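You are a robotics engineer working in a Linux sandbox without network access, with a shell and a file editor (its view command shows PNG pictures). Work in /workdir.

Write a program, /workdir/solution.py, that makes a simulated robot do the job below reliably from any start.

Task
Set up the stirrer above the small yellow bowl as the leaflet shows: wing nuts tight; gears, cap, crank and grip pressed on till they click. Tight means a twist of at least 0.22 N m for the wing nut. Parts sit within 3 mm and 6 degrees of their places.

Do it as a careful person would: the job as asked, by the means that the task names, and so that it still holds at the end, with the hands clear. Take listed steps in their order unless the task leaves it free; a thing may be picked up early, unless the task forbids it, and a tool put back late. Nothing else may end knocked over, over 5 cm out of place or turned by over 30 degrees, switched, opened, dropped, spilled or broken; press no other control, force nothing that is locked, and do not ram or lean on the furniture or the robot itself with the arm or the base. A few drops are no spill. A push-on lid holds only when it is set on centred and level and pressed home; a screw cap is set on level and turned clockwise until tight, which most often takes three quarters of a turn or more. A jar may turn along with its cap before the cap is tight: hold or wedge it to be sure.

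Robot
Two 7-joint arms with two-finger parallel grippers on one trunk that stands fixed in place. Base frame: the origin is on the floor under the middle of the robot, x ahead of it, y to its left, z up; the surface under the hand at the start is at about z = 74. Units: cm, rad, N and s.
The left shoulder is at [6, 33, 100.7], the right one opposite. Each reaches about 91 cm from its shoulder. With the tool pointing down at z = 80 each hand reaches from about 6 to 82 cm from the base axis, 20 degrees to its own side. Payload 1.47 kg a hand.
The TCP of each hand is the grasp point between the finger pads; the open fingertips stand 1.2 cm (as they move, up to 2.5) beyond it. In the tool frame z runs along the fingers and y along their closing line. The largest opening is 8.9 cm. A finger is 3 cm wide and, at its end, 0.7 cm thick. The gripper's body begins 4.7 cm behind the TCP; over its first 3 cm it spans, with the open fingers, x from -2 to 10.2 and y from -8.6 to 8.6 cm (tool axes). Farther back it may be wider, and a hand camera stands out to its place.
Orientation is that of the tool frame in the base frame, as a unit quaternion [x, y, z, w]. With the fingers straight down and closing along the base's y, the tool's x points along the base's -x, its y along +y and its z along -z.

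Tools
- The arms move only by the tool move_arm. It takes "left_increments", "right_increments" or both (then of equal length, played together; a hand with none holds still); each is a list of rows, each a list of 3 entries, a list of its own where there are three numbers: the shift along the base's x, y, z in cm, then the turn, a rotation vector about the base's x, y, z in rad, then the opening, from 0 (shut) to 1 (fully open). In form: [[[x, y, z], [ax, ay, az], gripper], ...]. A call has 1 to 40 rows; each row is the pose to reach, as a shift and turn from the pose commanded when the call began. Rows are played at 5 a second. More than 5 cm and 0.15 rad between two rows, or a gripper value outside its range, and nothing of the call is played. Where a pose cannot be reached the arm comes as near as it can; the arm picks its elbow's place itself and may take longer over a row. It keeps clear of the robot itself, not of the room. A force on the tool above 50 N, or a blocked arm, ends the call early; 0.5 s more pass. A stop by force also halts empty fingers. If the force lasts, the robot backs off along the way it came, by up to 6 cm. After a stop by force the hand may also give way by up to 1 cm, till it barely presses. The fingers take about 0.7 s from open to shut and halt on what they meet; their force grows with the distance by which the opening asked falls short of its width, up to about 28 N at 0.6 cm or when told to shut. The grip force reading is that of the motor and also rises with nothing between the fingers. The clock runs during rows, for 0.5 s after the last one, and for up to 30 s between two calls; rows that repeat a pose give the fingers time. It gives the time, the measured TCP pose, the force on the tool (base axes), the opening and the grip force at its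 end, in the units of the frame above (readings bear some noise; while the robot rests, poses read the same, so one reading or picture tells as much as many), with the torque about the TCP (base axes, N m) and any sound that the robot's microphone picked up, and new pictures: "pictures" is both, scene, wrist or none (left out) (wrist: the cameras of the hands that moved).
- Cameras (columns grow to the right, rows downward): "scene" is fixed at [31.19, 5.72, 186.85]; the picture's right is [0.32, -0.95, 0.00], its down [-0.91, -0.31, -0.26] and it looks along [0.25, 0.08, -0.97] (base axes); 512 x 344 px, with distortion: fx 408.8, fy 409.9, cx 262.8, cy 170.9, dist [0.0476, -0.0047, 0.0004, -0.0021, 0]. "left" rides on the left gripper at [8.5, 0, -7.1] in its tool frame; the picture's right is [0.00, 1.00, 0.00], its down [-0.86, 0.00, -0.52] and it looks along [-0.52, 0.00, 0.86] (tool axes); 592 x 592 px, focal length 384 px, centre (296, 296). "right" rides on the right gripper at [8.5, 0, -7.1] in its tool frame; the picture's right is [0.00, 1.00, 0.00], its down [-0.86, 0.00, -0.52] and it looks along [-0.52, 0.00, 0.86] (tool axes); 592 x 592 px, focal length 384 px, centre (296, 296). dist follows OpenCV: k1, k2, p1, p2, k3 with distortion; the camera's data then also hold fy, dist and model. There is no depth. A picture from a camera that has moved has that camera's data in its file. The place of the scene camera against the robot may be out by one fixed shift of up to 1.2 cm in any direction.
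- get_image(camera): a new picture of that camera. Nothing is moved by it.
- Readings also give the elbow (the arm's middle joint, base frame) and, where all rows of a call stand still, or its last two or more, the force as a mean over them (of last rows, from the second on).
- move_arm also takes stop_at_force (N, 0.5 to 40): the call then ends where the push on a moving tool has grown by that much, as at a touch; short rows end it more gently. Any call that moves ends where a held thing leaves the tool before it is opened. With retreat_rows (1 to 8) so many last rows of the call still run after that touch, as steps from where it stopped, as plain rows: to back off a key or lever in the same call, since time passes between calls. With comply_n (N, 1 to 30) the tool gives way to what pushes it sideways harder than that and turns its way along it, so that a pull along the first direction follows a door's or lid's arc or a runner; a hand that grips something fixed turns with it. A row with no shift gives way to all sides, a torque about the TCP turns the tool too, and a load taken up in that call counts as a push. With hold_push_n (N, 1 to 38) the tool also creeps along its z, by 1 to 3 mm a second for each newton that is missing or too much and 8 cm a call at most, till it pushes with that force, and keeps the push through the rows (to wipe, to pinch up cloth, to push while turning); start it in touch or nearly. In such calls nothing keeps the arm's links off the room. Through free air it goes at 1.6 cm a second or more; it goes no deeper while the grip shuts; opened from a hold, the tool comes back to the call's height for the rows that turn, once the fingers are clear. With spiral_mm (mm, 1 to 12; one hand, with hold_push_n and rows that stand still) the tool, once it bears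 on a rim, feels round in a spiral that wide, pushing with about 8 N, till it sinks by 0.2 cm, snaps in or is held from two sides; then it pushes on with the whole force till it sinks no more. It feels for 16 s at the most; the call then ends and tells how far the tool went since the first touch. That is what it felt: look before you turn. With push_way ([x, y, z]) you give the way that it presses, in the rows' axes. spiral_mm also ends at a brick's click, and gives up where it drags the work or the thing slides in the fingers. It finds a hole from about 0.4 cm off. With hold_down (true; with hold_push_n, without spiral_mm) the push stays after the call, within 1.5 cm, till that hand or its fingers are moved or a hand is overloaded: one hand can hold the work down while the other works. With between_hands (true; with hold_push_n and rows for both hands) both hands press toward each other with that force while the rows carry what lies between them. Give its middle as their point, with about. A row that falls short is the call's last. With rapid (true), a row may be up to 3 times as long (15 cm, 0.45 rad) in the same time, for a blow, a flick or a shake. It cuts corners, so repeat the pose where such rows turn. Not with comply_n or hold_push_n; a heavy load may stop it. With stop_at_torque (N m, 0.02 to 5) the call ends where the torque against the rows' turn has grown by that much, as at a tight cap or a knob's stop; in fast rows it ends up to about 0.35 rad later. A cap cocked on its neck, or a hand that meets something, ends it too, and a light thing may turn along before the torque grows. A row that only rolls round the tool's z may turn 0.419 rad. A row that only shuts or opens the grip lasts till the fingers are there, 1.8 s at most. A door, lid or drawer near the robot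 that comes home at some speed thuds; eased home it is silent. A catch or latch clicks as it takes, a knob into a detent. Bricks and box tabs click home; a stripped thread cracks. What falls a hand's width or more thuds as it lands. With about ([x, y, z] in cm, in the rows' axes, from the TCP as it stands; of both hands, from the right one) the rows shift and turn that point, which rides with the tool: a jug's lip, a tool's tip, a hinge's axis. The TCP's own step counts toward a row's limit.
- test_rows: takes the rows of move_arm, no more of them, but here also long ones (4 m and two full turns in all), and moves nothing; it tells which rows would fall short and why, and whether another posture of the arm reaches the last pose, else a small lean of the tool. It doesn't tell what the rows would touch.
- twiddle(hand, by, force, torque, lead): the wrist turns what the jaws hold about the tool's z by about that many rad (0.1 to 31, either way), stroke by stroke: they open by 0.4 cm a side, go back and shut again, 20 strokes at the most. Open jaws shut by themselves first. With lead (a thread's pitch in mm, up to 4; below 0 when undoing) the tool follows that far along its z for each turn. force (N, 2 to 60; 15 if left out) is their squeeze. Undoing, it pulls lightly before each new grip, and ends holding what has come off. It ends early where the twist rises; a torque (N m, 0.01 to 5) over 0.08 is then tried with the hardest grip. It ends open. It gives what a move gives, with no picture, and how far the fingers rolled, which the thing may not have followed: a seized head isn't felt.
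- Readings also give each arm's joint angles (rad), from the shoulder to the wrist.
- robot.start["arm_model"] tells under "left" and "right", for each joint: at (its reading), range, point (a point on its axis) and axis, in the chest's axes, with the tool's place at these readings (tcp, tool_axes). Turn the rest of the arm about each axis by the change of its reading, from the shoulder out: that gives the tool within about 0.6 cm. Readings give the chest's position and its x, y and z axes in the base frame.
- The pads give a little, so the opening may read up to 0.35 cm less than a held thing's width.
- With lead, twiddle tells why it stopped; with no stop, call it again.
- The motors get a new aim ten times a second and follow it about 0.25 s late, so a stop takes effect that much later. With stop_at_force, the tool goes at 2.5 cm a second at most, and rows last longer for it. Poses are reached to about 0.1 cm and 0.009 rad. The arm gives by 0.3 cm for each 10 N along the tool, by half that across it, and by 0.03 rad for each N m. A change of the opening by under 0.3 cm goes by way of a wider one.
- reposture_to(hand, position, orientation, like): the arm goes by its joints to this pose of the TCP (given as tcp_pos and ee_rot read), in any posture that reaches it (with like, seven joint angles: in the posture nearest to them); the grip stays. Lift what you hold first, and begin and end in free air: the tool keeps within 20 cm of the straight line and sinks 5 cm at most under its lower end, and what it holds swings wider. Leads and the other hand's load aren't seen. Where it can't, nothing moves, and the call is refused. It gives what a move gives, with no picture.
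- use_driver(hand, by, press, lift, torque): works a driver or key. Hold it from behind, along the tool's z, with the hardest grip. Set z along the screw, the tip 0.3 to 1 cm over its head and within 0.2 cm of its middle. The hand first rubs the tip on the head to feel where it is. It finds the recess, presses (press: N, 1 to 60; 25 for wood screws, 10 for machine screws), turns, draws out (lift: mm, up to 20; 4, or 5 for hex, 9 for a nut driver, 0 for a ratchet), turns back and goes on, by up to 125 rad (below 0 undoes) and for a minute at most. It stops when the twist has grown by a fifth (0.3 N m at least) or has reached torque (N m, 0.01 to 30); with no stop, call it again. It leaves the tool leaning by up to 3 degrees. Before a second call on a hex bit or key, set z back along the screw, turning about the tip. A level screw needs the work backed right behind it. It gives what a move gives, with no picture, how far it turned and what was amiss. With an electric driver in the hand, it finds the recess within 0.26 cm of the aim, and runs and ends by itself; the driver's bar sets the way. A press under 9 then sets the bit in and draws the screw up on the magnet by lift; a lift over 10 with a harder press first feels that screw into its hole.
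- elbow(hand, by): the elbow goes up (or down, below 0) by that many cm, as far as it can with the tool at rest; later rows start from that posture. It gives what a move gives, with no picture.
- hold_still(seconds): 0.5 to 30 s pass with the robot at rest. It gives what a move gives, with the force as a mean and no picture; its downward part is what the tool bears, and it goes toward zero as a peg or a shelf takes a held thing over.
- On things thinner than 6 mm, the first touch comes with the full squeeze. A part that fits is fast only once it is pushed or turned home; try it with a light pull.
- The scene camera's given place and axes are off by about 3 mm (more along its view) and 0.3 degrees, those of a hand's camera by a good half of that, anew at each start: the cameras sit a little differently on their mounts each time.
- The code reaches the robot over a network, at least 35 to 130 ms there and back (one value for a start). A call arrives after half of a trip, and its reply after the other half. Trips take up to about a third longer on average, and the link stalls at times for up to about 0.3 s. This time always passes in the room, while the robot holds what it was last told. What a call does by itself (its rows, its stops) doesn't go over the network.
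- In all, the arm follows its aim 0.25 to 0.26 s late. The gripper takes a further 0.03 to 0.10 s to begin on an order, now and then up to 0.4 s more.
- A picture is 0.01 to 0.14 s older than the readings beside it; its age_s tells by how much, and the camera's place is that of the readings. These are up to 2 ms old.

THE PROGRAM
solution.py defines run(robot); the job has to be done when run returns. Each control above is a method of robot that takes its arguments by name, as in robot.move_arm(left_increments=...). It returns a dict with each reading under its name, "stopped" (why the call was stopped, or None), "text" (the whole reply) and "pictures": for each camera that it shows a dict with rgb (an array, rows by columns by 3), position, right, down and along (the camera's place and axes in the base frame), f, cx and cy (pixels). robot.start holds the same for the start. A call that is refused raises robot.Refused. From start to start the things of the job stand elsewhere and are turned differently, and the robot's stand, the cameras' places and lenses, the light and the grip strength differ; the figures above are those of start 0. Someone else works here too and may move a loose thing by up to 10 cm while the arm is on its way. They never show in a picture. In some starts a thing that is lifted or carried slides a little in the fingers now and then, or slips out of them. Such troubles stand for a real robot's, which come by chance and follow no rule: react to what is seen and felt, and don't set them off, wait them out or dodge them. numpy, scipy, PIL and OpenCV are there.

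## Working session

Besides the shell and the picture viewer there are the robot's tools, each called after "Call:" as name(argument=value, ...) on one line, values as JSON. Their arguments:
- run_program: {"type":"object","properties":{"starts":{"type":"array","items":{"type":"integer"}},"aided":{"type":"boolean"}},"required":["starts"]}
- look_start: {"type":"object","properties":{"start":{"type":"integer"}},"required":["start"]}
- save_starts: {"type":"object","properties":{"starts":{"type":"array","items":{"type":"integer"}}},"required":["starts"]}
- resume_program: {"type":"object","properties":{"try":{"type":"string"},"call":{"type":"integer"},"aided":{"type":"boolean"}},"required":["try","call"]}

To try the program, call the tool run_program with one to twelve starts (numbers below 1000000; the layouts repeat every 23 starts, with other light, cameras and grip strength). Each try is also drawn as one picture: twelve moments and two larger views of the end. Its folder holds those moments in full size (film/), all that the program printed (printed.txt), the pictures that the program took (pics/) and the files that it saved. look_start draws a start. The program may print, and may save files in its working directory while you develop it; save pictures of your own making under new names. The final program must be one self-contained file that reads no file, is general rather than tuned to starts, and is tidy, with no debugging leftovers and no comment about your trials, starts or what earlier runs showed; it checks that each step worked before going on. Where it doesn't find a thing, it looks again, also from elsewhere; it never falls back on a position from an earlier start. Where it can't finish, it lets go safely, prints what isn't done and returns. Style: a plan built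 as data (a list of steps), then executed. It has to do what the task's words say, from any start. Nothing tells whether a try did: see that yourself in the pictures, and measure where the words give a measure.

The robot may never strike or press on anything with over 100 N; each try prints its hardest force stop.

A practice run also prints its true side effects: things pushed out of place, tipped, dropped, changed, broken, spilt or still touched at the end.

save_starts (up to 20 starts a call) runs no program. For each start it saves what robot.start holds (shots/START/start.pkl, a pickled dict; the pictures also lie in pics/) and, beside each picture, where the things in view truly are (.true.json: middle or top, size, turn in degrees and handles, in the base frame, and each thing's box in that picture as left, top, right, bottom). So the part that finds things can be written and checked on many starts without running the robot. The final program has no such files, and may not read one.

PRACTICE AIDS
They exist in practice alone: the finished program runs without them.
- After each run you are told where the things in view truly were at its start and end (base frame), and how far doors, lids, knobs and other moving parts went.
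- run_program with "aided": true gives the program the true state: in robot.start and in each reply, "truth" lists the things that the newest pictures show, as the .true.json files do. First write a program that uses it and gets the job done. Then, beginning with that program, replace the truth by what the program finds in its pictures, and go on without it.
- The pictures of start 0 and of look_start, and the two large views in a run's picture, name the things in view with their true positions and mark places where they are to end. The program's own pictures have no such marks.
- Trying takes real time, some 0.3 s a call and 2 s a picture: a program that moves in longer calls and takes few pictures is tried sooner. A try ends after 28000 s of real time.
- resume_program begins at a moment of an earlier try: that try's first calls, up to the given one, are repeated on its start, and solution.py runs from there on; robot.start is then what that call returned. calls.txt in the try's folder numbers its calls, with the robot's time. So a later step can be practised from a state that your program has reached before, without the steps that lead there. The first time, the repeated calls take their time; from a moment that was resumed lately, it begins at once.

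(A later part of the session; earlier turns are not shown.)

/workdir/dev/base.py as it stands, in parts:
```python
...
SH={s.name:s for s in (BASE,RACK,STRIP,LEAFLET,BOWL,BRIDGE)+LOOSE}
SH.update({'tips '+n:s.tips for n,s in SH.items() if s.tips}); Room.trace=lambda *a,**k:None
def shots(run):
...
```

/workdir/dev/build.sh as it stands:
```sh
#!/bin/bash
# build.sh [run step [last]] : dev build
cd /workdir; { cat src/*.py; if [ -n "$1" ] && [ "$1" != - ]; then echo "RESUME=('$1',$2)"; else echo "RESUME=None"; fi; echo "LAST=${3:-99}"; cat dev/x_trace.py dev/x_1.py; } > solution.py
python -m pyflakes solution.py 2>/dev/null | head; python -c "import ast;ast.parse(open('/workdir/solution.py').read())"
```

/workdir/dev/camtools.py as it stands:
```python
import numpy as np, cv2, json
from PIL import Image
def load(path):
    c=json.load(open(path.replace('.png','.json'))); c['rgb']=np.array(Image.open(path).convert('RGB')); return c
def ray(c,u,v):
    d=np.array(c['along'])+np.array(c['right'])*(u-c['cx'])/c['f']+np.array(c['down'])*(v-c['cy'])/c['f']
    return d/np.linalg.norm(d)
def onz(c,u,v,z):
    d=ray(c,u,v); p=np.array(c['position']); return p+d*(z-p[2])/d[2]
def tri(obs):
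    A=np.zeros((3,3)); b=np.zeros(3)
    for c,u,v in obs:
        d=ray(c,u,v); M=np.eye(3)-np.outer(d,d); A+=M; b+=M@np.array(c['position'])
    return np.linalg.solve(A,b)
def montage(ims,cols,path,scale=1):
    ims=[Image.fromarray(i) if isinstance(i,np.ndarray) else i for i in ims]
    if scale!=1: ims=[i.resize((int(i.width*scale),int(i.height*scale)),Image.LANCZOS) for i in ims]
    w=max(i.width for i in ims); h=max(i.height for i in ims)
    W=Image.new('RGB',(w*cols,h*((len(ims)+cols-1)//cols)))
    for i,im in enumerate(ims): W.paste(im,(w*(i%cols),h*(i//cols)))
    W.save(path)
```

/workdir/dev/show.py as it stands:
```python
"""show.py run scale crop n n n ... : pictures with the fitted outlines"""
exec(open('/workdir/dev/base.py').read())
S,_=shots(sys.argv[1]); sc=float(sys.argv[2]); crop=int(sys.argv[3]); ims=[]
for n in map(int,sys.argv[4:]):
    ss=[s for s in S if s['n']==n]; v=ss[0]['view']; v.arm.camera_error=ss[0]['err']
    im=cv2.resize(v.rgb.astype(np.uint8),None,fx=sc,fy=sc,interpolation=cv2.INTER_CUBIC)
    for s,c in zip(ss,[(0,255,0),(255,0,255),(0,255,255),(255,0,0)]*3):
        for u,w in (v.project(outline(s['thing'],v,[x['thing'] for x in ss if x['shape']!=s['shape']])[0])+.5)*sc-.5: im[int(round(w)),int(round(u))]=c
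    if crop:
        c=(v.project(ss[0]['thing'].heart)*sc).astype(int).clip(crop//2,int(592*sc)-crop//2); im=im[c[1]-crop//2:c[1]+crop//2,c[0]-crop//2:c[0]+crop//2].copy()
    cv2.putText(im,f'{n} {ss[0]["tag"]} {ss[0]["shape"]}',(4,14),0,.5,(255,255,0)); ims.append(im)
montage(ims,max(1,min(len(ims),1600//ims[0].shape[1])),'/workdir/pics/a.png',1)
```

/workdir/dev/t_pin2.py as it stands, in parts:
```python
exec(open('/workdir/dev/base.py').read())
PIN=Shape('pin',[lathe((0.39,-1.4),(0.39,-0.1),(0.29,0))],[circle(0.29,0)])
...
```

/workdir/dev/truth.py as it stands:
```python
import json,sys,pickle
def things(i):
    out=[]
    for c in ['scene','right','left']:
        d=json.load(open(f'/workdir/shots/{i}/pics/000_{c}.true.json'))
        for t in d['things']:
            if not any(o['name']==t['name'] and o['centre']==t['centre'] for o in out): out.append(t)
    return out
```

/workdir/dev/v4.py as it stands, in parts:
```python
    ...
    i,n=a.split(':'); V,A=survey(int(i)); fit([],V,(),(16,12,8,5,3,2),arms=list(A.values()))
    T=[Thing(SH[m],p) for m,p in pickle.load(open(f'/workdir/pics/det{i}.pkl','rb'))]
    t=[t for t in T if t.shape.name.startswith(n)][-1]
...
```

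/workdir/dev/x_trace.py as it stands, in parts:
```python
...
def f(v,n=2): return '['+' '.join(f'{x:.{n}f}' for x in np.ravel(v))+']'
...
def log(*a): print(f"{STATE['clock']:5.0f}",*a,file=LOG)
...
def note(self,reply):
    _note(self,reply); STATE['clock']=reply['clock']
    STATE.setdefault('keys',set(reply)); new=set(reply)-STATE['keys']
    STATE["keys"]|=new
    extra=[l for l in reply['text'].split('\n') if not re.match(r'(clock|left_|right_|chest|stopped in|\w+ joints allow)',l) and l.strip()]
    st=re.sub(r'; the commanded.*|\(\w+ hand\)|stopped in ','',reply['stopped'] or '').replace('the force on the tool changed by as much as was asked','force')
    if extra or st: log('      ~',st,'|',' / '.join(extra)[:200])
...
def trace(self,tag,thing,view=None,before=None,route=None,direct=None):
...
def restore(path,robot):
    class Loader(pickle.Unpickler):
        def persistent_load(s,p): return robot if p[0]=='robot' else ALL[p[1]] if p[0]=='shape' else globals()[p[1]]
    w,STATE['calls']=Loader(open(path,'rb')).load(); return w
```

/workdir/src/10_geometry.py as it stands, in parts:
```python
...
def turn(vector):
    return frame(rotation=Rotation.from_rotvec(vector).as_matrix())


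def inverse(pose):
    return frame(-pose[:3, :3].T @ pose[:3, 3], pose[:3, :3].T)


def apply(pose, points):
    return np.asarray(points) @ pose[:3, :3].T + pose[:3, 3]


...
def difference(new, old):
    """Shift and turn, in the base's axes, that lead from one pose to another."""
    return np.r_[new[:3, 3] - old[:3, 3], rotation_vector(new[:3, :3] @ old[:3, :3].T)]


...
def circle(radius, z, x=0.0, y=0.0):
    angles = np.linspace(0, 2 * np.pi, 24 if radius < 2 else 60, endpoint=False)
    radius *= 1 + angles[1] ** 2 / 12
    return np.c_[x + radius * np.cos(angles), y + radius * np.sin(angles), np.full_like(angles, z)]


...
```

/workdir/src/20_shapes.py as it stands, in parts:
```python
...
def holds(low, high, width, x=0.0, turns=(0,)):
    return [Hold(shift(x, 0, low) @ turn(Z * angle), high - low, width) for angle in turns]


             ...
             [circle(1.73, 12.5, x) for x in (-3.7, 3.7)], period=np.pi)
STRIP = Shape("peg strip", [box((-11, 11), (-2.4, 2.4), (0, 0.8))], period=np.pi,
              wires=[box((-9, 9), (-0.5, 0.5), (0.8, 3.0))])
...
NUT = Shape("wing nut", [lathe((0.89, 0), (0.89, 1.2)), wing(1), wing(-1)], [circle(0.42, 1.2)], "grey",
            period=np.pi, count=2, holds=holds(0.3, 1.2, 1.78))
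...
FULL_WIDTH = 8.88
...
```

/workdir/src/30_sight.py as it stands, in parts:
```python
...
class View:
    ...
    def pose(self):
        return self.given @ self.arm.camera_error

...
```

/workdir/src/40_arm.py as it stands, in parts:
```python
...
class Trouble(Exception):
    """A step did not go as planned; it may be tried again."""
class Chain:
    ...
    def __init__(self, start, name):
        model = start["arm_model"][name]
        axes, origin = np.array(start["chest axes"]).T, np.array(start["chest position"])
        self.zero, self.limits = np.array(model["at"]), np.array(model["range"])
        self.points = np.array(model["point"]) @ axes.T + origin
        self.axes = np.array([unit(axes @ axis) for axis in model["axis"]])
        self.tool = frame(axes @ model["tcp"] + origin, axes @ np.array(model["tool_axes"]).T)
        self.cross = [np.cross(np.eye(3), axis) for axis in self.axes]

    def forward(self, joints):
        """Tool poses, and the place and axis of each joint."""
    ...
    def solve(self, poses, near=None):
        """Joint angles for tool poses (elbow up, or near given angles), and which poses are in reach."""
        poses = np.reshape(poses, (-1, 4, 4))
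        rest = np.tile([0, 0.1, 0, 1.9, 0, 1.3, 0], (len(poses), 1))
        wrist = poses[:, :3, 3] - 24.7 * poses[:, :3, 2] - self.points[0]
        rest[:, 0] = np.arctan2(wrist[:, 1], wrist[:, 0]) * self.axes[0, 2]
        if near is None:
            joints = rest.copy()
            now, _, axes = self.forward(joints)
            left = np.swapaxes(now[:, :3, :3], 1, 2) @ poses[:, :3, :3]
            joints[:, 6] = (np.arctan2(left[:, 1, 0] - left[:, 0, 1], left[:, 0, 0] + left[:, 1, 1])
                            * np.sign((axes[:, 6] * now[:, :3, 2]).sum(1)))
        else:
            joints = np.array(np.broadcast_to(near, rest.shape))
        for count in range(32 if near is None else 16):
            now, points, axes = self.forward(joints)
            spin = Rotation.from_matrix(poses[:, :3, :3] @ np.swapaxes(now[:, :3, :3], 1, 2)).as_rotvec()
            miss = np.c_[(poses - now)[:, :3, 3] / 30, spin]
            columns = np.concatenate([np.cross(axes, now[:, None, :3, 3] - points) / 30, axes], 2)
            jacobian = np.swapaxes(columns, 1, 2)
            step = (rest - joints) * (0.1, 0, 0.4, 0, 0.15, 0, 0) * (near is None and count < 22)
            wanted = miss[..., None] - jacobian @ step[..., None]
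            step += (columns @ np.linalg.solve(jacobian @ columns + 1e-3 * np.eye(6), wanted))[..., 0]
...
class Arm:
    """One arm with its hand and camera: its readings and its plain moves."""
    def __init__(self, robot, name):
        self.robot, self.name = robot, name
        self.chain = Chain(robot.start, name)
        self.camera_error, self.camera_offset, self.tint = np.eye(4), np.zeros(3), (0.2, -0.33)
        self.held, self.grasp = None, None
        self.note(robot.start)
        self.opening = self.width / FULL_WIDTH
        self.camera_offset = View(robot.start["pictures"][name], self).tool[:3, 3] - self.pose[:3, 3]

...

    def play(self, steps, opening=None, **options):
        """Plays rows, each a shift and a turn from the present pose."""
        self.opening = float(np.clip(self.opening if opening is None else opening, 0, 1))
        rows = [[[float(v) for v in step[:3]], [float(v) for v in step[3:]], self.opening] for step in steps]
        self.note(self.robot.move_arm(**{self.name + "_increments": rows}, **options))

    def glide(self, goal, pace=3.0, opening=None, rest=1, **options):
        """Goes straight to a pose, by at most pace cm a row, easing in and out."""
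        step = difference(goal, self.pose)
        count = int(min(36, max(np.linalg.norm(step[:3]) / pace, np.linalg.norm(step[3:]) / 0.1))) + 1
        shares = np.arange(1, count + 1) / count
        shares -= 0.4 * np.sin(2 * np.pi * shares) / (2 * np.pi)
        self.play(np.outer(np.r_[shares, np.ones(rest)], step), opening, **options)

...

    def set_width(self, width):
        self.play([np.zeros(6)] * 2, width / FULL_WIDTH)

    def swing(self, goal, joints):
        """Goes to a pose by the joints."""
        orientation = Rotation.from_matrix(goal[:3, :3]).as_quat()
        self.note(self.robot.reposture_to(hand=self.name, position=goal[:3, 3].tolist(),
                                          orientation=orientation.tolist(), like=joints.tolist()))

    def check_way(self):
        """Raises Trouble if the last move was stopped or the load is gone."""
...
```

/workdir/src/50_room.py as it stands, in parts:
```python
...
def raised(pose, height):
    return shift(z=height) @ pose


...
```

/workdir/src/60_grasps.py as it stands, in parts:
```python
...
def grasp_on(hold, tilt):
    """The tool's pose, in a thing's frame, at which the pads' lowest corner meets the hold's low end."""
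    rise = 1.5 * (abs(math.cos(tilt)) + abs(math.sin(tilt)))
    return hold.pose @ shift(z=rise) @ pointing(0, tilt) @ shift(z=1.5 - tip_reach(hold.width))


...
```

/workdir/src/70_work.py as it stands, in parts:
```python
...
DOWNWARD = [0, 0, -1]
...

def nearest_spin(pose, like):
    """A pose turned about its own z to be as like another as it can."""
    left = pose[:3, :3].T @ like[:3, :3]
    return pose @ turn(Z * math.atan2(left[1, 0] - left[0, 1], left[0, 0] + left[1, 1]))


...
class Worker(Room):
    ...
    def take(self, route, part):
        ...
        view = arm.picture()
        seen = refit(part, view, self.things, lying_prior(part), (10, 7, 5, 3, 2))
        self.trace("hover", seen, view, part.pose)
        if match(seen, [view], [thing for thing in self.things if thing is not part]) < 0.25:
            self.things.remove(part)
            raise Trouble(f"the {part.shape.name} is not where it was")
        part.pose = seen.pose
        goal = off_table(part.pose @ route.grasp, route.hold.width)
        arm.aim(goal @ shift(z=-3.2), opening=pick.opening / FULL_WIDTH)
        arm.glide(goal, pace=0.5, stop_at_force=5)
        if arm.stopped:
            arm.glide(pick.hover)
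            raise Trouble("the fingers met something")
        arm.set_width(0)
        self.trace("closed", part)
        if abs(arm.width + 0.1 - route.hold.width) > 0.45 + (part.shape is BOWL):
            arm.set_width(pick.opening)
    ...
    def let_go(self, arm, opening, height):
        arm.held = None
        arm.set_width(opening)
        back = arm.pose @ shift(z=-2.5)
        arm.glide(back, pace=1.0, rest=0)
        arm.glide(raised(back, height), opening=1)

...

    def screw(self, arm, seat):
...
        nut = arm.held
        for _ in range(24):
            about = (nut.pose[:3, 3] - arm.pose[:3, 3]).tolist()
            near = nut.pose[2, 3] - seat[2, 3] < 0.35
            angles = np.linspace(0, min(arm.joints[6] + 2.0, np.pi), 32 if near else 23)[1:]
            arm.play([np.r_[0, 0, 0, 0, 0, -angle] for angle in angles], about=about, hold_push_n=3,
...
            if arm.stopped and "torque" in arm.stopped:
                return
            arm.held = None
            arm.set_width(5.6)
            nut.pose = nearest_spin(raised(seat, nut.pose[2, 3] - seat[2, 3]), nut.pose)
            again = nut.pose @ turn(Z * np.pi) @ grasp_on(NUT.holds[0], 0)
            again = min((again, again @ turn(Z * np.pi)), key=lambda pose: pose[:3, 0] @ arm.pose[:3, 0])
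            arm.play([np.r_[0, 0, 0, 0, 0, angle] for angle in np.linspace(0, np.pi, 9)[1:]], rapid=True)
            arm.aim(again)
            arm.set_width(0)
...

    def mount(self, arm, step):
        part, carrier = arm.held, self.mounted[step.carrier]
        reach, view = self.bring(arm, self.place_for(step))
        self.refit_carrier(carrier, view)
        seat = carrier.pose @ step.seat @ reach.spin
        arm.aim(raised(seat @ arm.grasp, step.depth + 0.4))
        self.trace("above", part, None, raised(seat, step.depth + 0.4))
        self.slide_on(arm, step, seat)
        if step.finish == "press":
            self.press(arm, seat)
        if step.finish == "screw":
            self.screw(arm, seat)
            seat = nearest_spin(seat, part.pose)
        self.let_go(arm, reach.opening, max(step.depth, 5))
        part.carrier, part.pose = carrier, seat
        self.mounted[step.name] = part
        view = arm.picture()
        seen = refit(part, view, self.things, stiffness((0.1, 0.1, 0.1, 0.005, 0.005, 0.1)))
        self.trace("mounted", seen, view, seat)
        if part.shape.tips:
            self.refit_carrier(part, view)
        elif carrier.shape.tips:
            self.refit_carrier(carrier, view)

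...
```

View /workdir/pics/a.png

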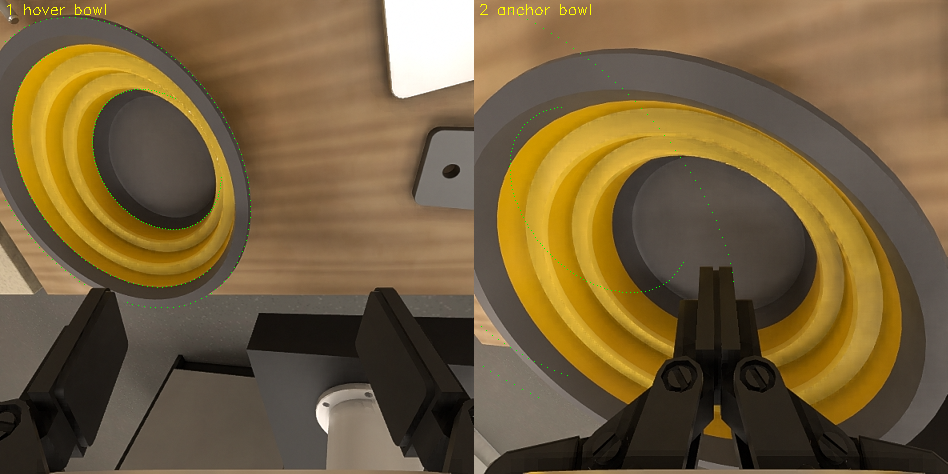

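```bash
cd /workdir; cat > dev/ed.py <<'E'
def sub(path,old,new,count=1):
    path='/workdir/'+path; s=open(path).read(); assert old in s,(path,old); open(path,'w').write(s.replace(old,new,count))
def between(path,a,b,new):
    path='/workdir/'+path; s=open(path).read(); i=s.index(a); j=s.index(b,i) if b else len(s); open(path,'w').write(s[:i]+new+s[j:])
E
PYTHONPATH=dev python - <<'E'
from ed import *
p='src/40_arm.py'
between(p,"    def play(self, steps","    def swing(",'''    def play(self, steps, opening=None, **options):
        """Plays rows, each a shift and a turn from the present pose, with one opening in cm or one for each."""
        openings = np.broadcast_to(self.opening if opening is None else opening, len(steps))
        self.opening = openings[-1]
        rows = [[step[:3].tolist(), step[3:].tolist(), float(min(width / FULL_WIDTH, 1))]
                for step, width in zip(steps, openings)]
        self.note(self.robot.move_arm(**{self.name + "_increments": rows}, **options))

    def follow(self, poses, opening=None, **options):
        self.play([difference(pose, self.pose) for pose in poses], opening, **options)

    def glide(self, goal, pace=3.0, opening=None, rest=1, **options):
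        """Goes straight to a pose, by at most pace cm a row, easing in and out."""
        step = difference(goal, self.pose)
        count = int(min(36, max(np.linalg.norm(step[:3]) / pace, np.linalg.norm(step[3:]) / 0.1))) + 1
        shares = np.arange(1, count + 1) / count
        shares -= 0.4 * np.sin(2 * np.pi * shares) / (2 * np.pi)
        self.play(np.outer(np.r_[shares, np.ones(rest)], step), opening, **options)

    def aim(self, goal, **options):
        """Goes to a pose and takes up what is left of the way."""
        self.glide(goal, **options)
        for _ in range(2):
            self.trace(difference(goal, self.pose))
            if not self.stopped and np.linalg.norm(difference(goal, self.pose) * (1, 1, 0.5, 6, 6, 6)) > 0.04:
                self.glide(goal)

    def set_width(self, width):
        self.follow([self.pose], width)

''')
sub(p,"self.opening = self.width / FULL_WIDTH","self.opening = self.width")
sub(p,"""        self.cross = [""","""        self.roll_sense = np.sign(self.axes[6] @ self.tool[:3, 2])
        self.cross = [""")
between(p,"            now, _, axes = self.forward(joints)\n            left","        else:\n            joints = np.array(np.b",'''            left = np.swapaxes(self.forward(joints)[0][:, :3, :3], 1, 2) @ poses[:, :3, :3]
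            joints[:, 6] = self.roll_sense * np.arctan2(left[:, 1, 0] - left[:, 0, 1], left[:, 0, 0] + left[:, 1, 1])
''')
p='src/70_work.py'
sub(p,"opening=pick.opening / FULL_WIDTH","opening=pick.opening")
sub(p,"opening=1)","opening=FULL_WIDTH)")
sub(p,"THREAD_PITCH, NUT_TORQUE = 0.175, 0.33","THREAD_PITCH, NUT_TORQUE = 0.125, 0.33")
between(p,"    def screw(self","    def mount(",'''    def screw(self, arm, seat):
        """Turns the nut down in half turns till the twist says that it is tight."""
        nut, height = arm.held, arm.held.pose[2, 3] - seat[2, 3]

        def round_rod(pose, angles):
            return [seat @ turn(Z * angle) @ inverse(seat) @ pose for angle in angles]

        for _ in range(20):
            stroke = np.clip(2.0 - arm.chain.roll_sense * arm.joints[6], 0.2, np.pi)
            arm.follow(round_rod(arm.pose, np.linspace(0, -stroke, 24)[1:]), hold_push_n=3, stop_at_torque=NUT_TORQUE)
            self.trace("stroke", nut, None, seat)
            if arm.stopped and "torque" in arm.stopped:
                arm.follow(round_rod(arm.pose, np.linspace(0, -0.4, 21)[1:]), stop_at_torque=0.3)
                self.trace("check", nut, None, seat)
                return
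            arm.held = None
            arm.set_width(5.6)
            height = max(height - THREAD_PITCH * stroke / (2 * np.pi), 0)
            nut.pose = nearest_spin(raised(seat, height), nut.pose)
            centred_tool = nearest_spin(nut.pose @ grasp_on(NUT.holds[0], 0), arm.pose)
            arm.follow(round_rod(centred_tool, [*np.linspace(0, np.pi, 9), np.pi, np.pi]), [5.6] * 10 + [0], rapid=True)
            arm.held, arm.grasp = nut, inverse(nut.pose) @ arm.pose
            self.trace("regrip", nut, None, seat)
        raise Trouble("the nut does not get tight")

''')
E
cat >> dev/x_trace.py <<'E'
Arm.trace=lambda self,d: log('        aim',f(d[:3]),f(np.degrees(d[3:]),1))
E
sed -i "s/    w,STATE\['calls'\]=Loader(open(path,'rb')).load(); return w/    w,STATE['calls']=Loader(open(path,'rb')).load()\n    for a in w.arms:\n        a.chain.roll_sense=np.sign(a.chain.axes[6]@a.chain.tool[:3,2]); a.opening=a.width\n    return w/" dev/x_trace.py; sed -i "s/Room.trace=lambda/Arm.trace=Room.trace=lambda/" dev/base.py
grep "==" runs/011_start10/log.txt | tail -1; sed -n 302,304p runs/011_start10/calls.txt; dev/build.sh 011_start10 9
```

```text
  538 == cp09 call 303 right wing nut
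302 537.9 s move_arm
303 538.0 s get_image
304 540.3 s reposture_to
```

Call:
resume_program(try="011_start10", call=303)

```text
start 10: the program ran to its end; ended at 731 s after 83 calls; force stops 0; side effects: none; picture: runs/012_start10/film.png
truly, at the start (base frame, cm): stirrer base middle [50.3, 17.1, 81.7], turned -86.0 degrees; small folding bowl middle [41.3, 53.2, 78.1], turned 92.0 degrees; stirrer bridge middle [36.3, 17.9, 74.6], turned -89.0 degrees; red beater middle [30.0, 37.8, 75.7], turned -19.0 degrees; long pillar middle [30.7, -22.4, 78.1], turned -166.0 degrees; rim clamp middle [27.8, -4.9, 74.5], turned 78.0 degrees; short spacer middle [49.7, -14.7, 75.1], turned -85.0 degrees; white beater middle [64.0, 52.5, 75.7], turned -149.0 degrees; long pillar middle [74.3, -16.6, 78.1], turned -145.0 degrees; rim clamp middle [43.9, -2.2, 74.5], turned 155.0 degrees; short spacer middle [42.4, -28.1, 75.1], turned -36.0 degrees; wing nut middle [37.1, -31.9, 75.1], turned 151.0 degrees; wing nut middle [44.9, -9.2, 75.1], turned 147.0 degrees; beater gear middle [30.4, -13.9, 75.0], turned 131.0 degrees; beater gear middle [49.0, -32.8, 75.0], turned 84.0 degrees; spindle cap middle [50.5, -4.7, 74.7], turned -23.0 degrees
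truly, at the end (base frame, cm): stirrer base middle [50.4, 17.1, 81.7], turned -86.0 degrees; small folding bowl middle [50.4, 17.3, 79.5], turned 49.0 degrees; stirrer bridge middle [50.4, 17.1, 87.3], turned -86.0 degrees; red beater middle [30.0, 37.8, 75.7], turned -19.0 degrees; long pillar middle [49.5, 29.9, 79.5], turned 177.0 degrees; short spacer middle [49.5, 29.9, 85.6], turned -34.0 degrees; white beater middle [50.6, 14.4, 84.4], turned -115.0 degrees; rim clamp middle [49.5, 28.6, 84.0], turned -88.0 degrees; wing nut middle [49.5, 29.9, 89.0], turned 141.0 degrees; beater gear middle [30.4, -13.9, 75.0], turned 131.0 degrees; beater gear middle [49.0, -32.8, 75.0], turned 84.0 degrees; stirrer crank middle [63.3, -28.9, 75.0], turned -83.0 degrees
red beater Refused('it found no way there; nothing moved')
```

```bash
cd /workdir; cut -c1-150 runs/012_start10/log.txt | grep -v regrip;  python dev/show.py 012_start10 0.85 0 5 6 7 8 9 10
```

```text
    0 == cp09 call 303 right wing nut
    0    route wing nut right direct=True cost 0.11 steep 0.00 open 3.8 at [37.1 -31.9 74.0]
  538    hover wing nut d[-0.07 -0.01 0.00][0.0 -0.0 -0.9] edge 0.61 col 0.70 #1
  539         aim [-0.05 0.11 0.03] [-0.2 0.1 -0.2]
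  540         aim [0.01 0.03 0.03] [-0.1 0.1 -0.2]
  545    closed wing nut w 1.80 F[0.1 0.3 -0.2] T[0.02 -0.01 -0.02] j7 0.54
  545    anchor wing nut d[-0.05 -0.01 0.00][-0.0 -0.0 -0.0] edge 0.59 col 0.72 #2
  550    held wing nut d[0.02 0.09 -0.02][0.7 -1.1 0.2] edge 0.74 col 0.56 #3
  550    carrier tips d[-0.01 0.03 -0.00][-0.0 -0.0 -0.0] edge 0.56 #3
  551         aim [0.13 -0.02 0.04] [0.1 0.1 0.1]
  552         aim [-0.09 -0.03 0.04] [0.1 0.1 0.1]
  553    above wing nut d[0.01 0.12 0.07][0.3 0.2 0.4] w 1.80 F[0.9 -0.5 -1.1] T[0.00 -0.02 -0.02] j7 0.09
  555       ~ row 8 : force | 
  555    sunk wing nut d[0.03 -0.04 1.35][0.3 0.2 0.4] w 1.80 F[-0.9 -0.8 -0.6] T[0.00 0.06 -0.01] j7 0.09
  557       ~ row 4 : force | 
  557    sunk wing nut d[0.02 -0.05 1.35][0.4 0.1 0.4] w 1.80 F[-0.4 0.4 0.9] T[-0.04 0.02 0.00] j7 0.09
  560       ~ row 3 : it sank and bears again, or is held from two sides | the right tool went since the first touch: [-0.1, -0.05, -0.66]
  560    spiral wing nut d[-0.06 -0.09 0.68][0.5 0.0 0.4] w 1.80 F[-1.5 -1.4 5.2] T[-0.01 -0.01 0.01] j7 0.09
  565    stroke wing nut d[-0.09 0.05 0.65][0.4 -0.4 -108.8] w 1.80 F[-0.3 -0.1 3.4] T[0.01 0.01 0.03] j7 1.92
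  575    stroke wing nut d[-0.11 -0.07 0.57][-0.3 0.3 75.5] w 1.80 F[-4.6 -3.0 1.4] T[-0.12 0.17 0.00] j7 1.87
  585    stroke wing nut d[0.02 -0.07 0.51][-0.8 -0.1 -103.6] w 1.80 F[-4.1 -2.6 1.9] T[-0.10 0.15 0.03] j7 1.85
  595    stroke wing nut d[0.05 -0.07 0.46][-0.0 0.5 77.6] w 1.79 F[-4.3 -3.8 2.7] T[-0.03 0.07 0.05] j7 1.84
  605    stroke wing nut d[0.08 -0.04 0.41][-0.2 -0.1 -102.3] w 1.78 F[0.4 -1.0 3.0] T[-0.06 0.02 0.04] j7 1.85
  615    stroke wing nut d[0.08 -0.07 0.33][-0.3 -0.1 78.3] w 1.81 F[1.6 0.0 2.0] T[0.01 0.00 0.02] j7 1.85
  624    stroke wing nut d[0.02 -0.06 0.24][-0.1 -0.1 -101.5] w 1.80 F[0.3 -0.8 2.9] T[-0.01 0.00 0.02] j7 1.84
  634    stroke wing nut d[0.03 -0.10 0.21][-0.3 -0.2 78.5] w 1.77 F[-0.4 -5.3 3.9] T[-0.03 0.00 0.05] j7 1.84
  644    stroke wing nut d[0.05 -0.08 0.19][-0.0 -0.3 -102.0] w 1.80 F[0.2 -1.6 2.3] T[0.00 0.05 0.02] j7 1.84
  654    stroke wing nut d[-0.07 -0.08 0.08][-0.2 0.0 78.5] w 1.80 F[-0.6 -2.3 1.5] T[-0.10 0.07 0.01] j7 1.84
  664    stroke wing nut d[-0.06 -0.13 0.02][-0.1 -0.2 -101.5] w 1.80 F[-3.6 -3.4 3.1] T[0.03 -0.06 0.03] j7 1.84
  674    stroke wing nut d[0.02 -0.13 -0.06][-0.2 0.4 78.6] w 1.80 F[-1.3 -2.8 2.3] T[-0.01 0.02 0.02] j7 1.83
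  684       ~ row 17 : the torque grew by the amount asked | 
  684    stroke wing nut d[0.18 -0.06 -0.09][-0.2 -0.6 -46.5] w 1.68 F[1.7 1.7 1.1] T[0.03 0.03 -0.19] j7 0.92
  685       ~ row 4 : the torque grew by the amount asked | 
  685    check wing nut d[0.16 -0.06 -0.09][-0.4 -0.5 -47.8] w 1.68 F[0.7 0.3 0.4] T[-0.06 0.05 -0.05] j7 0.95
  688    mounted wing nut d[0.01 -0.07 0.01][0.0 0.0 1.9] edge 0.32 col 0.51 #4
  688    carrier tips d[0.02 -0.05 -0.00][0.0 0.0 0.0] edge 0.26 #4
  688 == cp10 call 363 white beater
  688    route white beater left direct=True cost 1.69 steep 1.08 open 2.8 at [62.6 55.6 76.0]
  696    hover white beater d[0.04 -0.26 -0.18][1.0 0.6 -0.7] edge 0.53 col 0.86 #5
  697         aim [-0.01 0.05 -0.04] [0.0 -0.0 -0.2]
  698         aim [-0.02 0.04 -0.06] [0.0 -0.0 -0.2]
  703    closed white beater w 0.75 F[-0.0 0.0 0.1] T[0.00 -0.01 0.03] j7 -2.29
  703    anchor white beater d[-0.10 0.20 0.06][-0.0 -0.1 0.4] edge 0.45 col 0.88 #6
  712    held white beater d[0.10 -0.15 0.27][0.5 -0.1 0.0] edge 0.54 col 0.79 #7
  712    carrier bridge d[0.02 -0.02 -0.00][-0.0 -0.0 -0.2] edge 0.84 #7
  714         aim [0.00 0.15 -0.06] [-0.3 -0.2 -0.3]
  715         aim [-0.01 -0.00 -0.03] [0.2 0.1 0.1]
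  715    above white beater d[0.02 -0.01 0.03][-0.2 -0.1 -0.1] w 0.75 F[0.4 0.6 -0.9] T[-0.02 0.02 -0.02] j7 -0.71
  723    sunk white beater d[0.02 0.02 0.18][-0.3 -0.2 -0.3] w 0.75 F[0.9 -2.5 2.4] T[-0.07 -0.04 -0.03] j7 -0.64
  727    mounted white beater d[0.08 -0.02 -0.07][0.0 0.1 0.0] edge 0.82 col 0.77 #8
  727    carrier tips d[0.09 -0.06 -0.00][0.0 0.0 0.0] edge 0.46 #8
  727 == cp11 call 384 red beater
  727    route red beater right direct=True cost 1.78 steep 0.91 open 2.8 at [28.9 35.2 75.9]
  730 !! ^^^^^^^^^^^^^^^^^
  File "solution.py", line 1455, in call
    STATE['calls']+=1; return getattr(s._r,n)(**k)
                              ~~~~~~~~~~~~~~~^^^^^
           ~~~~~~~~~~~~^^
Refused: it found no way there; nothing moved
Traceback (most recent call last):
  File "/workdir/dev/show.py", line 5, in <module>
    ss=[s for s in S if s['n']==n]; v=ss[0]['view']; v.arm.camera_error=ss[0]['err']
                                      ~~^^^
IndexError: list index out of range
```

View /workdir/pics/a.png

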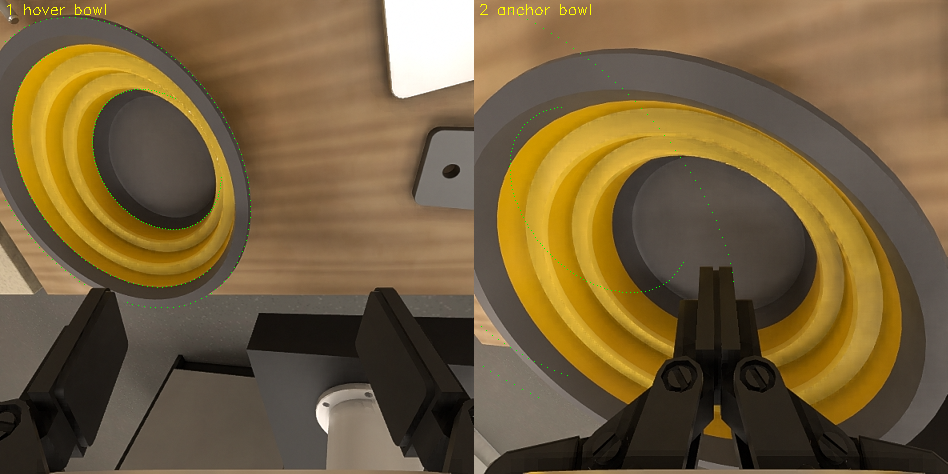

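```bash
cd /workdir; export OMP_NUM_THREADS=1 OPENBLAS_NUM_THREADS=1; cat > dev/map.py <<'E'
exec(open('/workdir/dev/base.py').read())
from truth import things as truth
COL={'white beater':(255,255,255),'red beater':(255,60,60),'rack':(160,120,60),'base':(120,120,120),'bowl':(200,200,0),'leaflet':(60,90,60),'crank':(255,0,160),'rim clamp':(60,60,255),'gear':(255,140,0)}
ims=[]
for i in map(int,sys.argv[1:]):
    s=3; im=np.full((95*s,140*s,3),30,np.uint8)
    def uv(p): return np.c_[(85-p[:,1])*s,(100-p[:,0])*s].astype(np.int32)
    for sh in ((6,33),(6,-33)):
        for r in (71,85): cv2.circle(im,tuple(int(v) for v in uv(np.array([sh]))[0]),r*s,(70,70,70))
    for n,p in pickle.load(open(f'/workdir/pics/det{i}.pkl','rb')):
        for so in SH[n].solids+SH[n].wires:
            h=cv2.convexHull(uv(apply(p,so.points)))
            (cv2.polylines(im,[h],True,COL.get(n,(0,200,200))) if n in('leaflet','bowl','base','rack','peg strip') else cv2.fillConvexPoly(im,h,COL.get(n,(0,200,200))))
    cv2.putText(im,str(i),(4,14),0,.5,(255,255,0)); im[:,-1]=im[-1]=255; ims.append(im)
montage(ims,4,'/workdir/pics/a.png',1)
E
python dev/map.py 0 1 2 3 4 5 6 7 9 10 11 12 13 14 17 21
python - <<'E'
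import sys; sys.path.insert(0,'/workdir/dev')
from truth import things
import numpy as np
for i in (8,15,16,18,19,20,22):
    print(i,[(t['name'][:7],t['centre'],t['yaw'],t['tilt'],round(np.hypot(t['centre'][0]-6,t['centre'][1]-33))) for t in things(i) if t['name'].endswith('beater') or 'base' in t['name']],[(t['name'],t['tilt']) for t in things(i) if t['tilt']>3 and not t['name'].endswith('beater')])
E
```

```text
8 [('stirrer', [44.7, 14.3, 81.7], -90.0, 0, 43), ('red bea', [60.8, 49.7, 75.7], -38.0, 85, 57), ('white b', [61.0, 55.7, 75.8], -49.0, 87, 60)] []
15 [('stirrer', [54.3, 18.9, 81.7], -90.0, 0, 50), ('red bea', [75.6, 42.5, 75.7], 100.0, 85, 70), ('white b', [74.0, 31.5, 75.7], 144.0, 85, 68)] []
16 [('stirrer', [51.6, 27.1, 81.7], 89.0, 0, 46), ('red bea', [70.8, 29.2, 75.7], 146.0, 85, 65), ('white b', [71.9, 42.6, 75.7], 154.0, 85, 67)] []
18 [('stirrer', [64.1, 23.6, 81.7], 90.0, 0, 59), ('red bea', [67.3, 65.6, 75.7], 114.0, 85, 69), ('white b', [73.6, 45.8, 75.7], -2.0, 85, 69)] []
19 [('stirrer', [50.0, 20.0, 81.7], -90.0, 0, 46), ('red bea', [63.8, 56.5, 75.8], -21.0, 86, 62), ('white b', [53.3, 66.5, 75.7], -175.0, 85, 58)] []
20 [('stirrer', [50.0, 30.0, 81.7], -90.0, 0, 44), ('red bea', [58.2, 73.7, 75.7], -96.0, 85, 66), ('white b', [37.3, 41.3, 77.1], -84.0, 88, 32)] [('stirrer crank', 22)]
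22 [('stirrer', [60.0, 10.0, 81.7], -90.0, 0, 59), ('red bea', [75.8, 31.6, 75.7], 6.0, 85, 70), ('white b', [77.1, 41.9, 75.8], 23.0, 87, 72)] []
```

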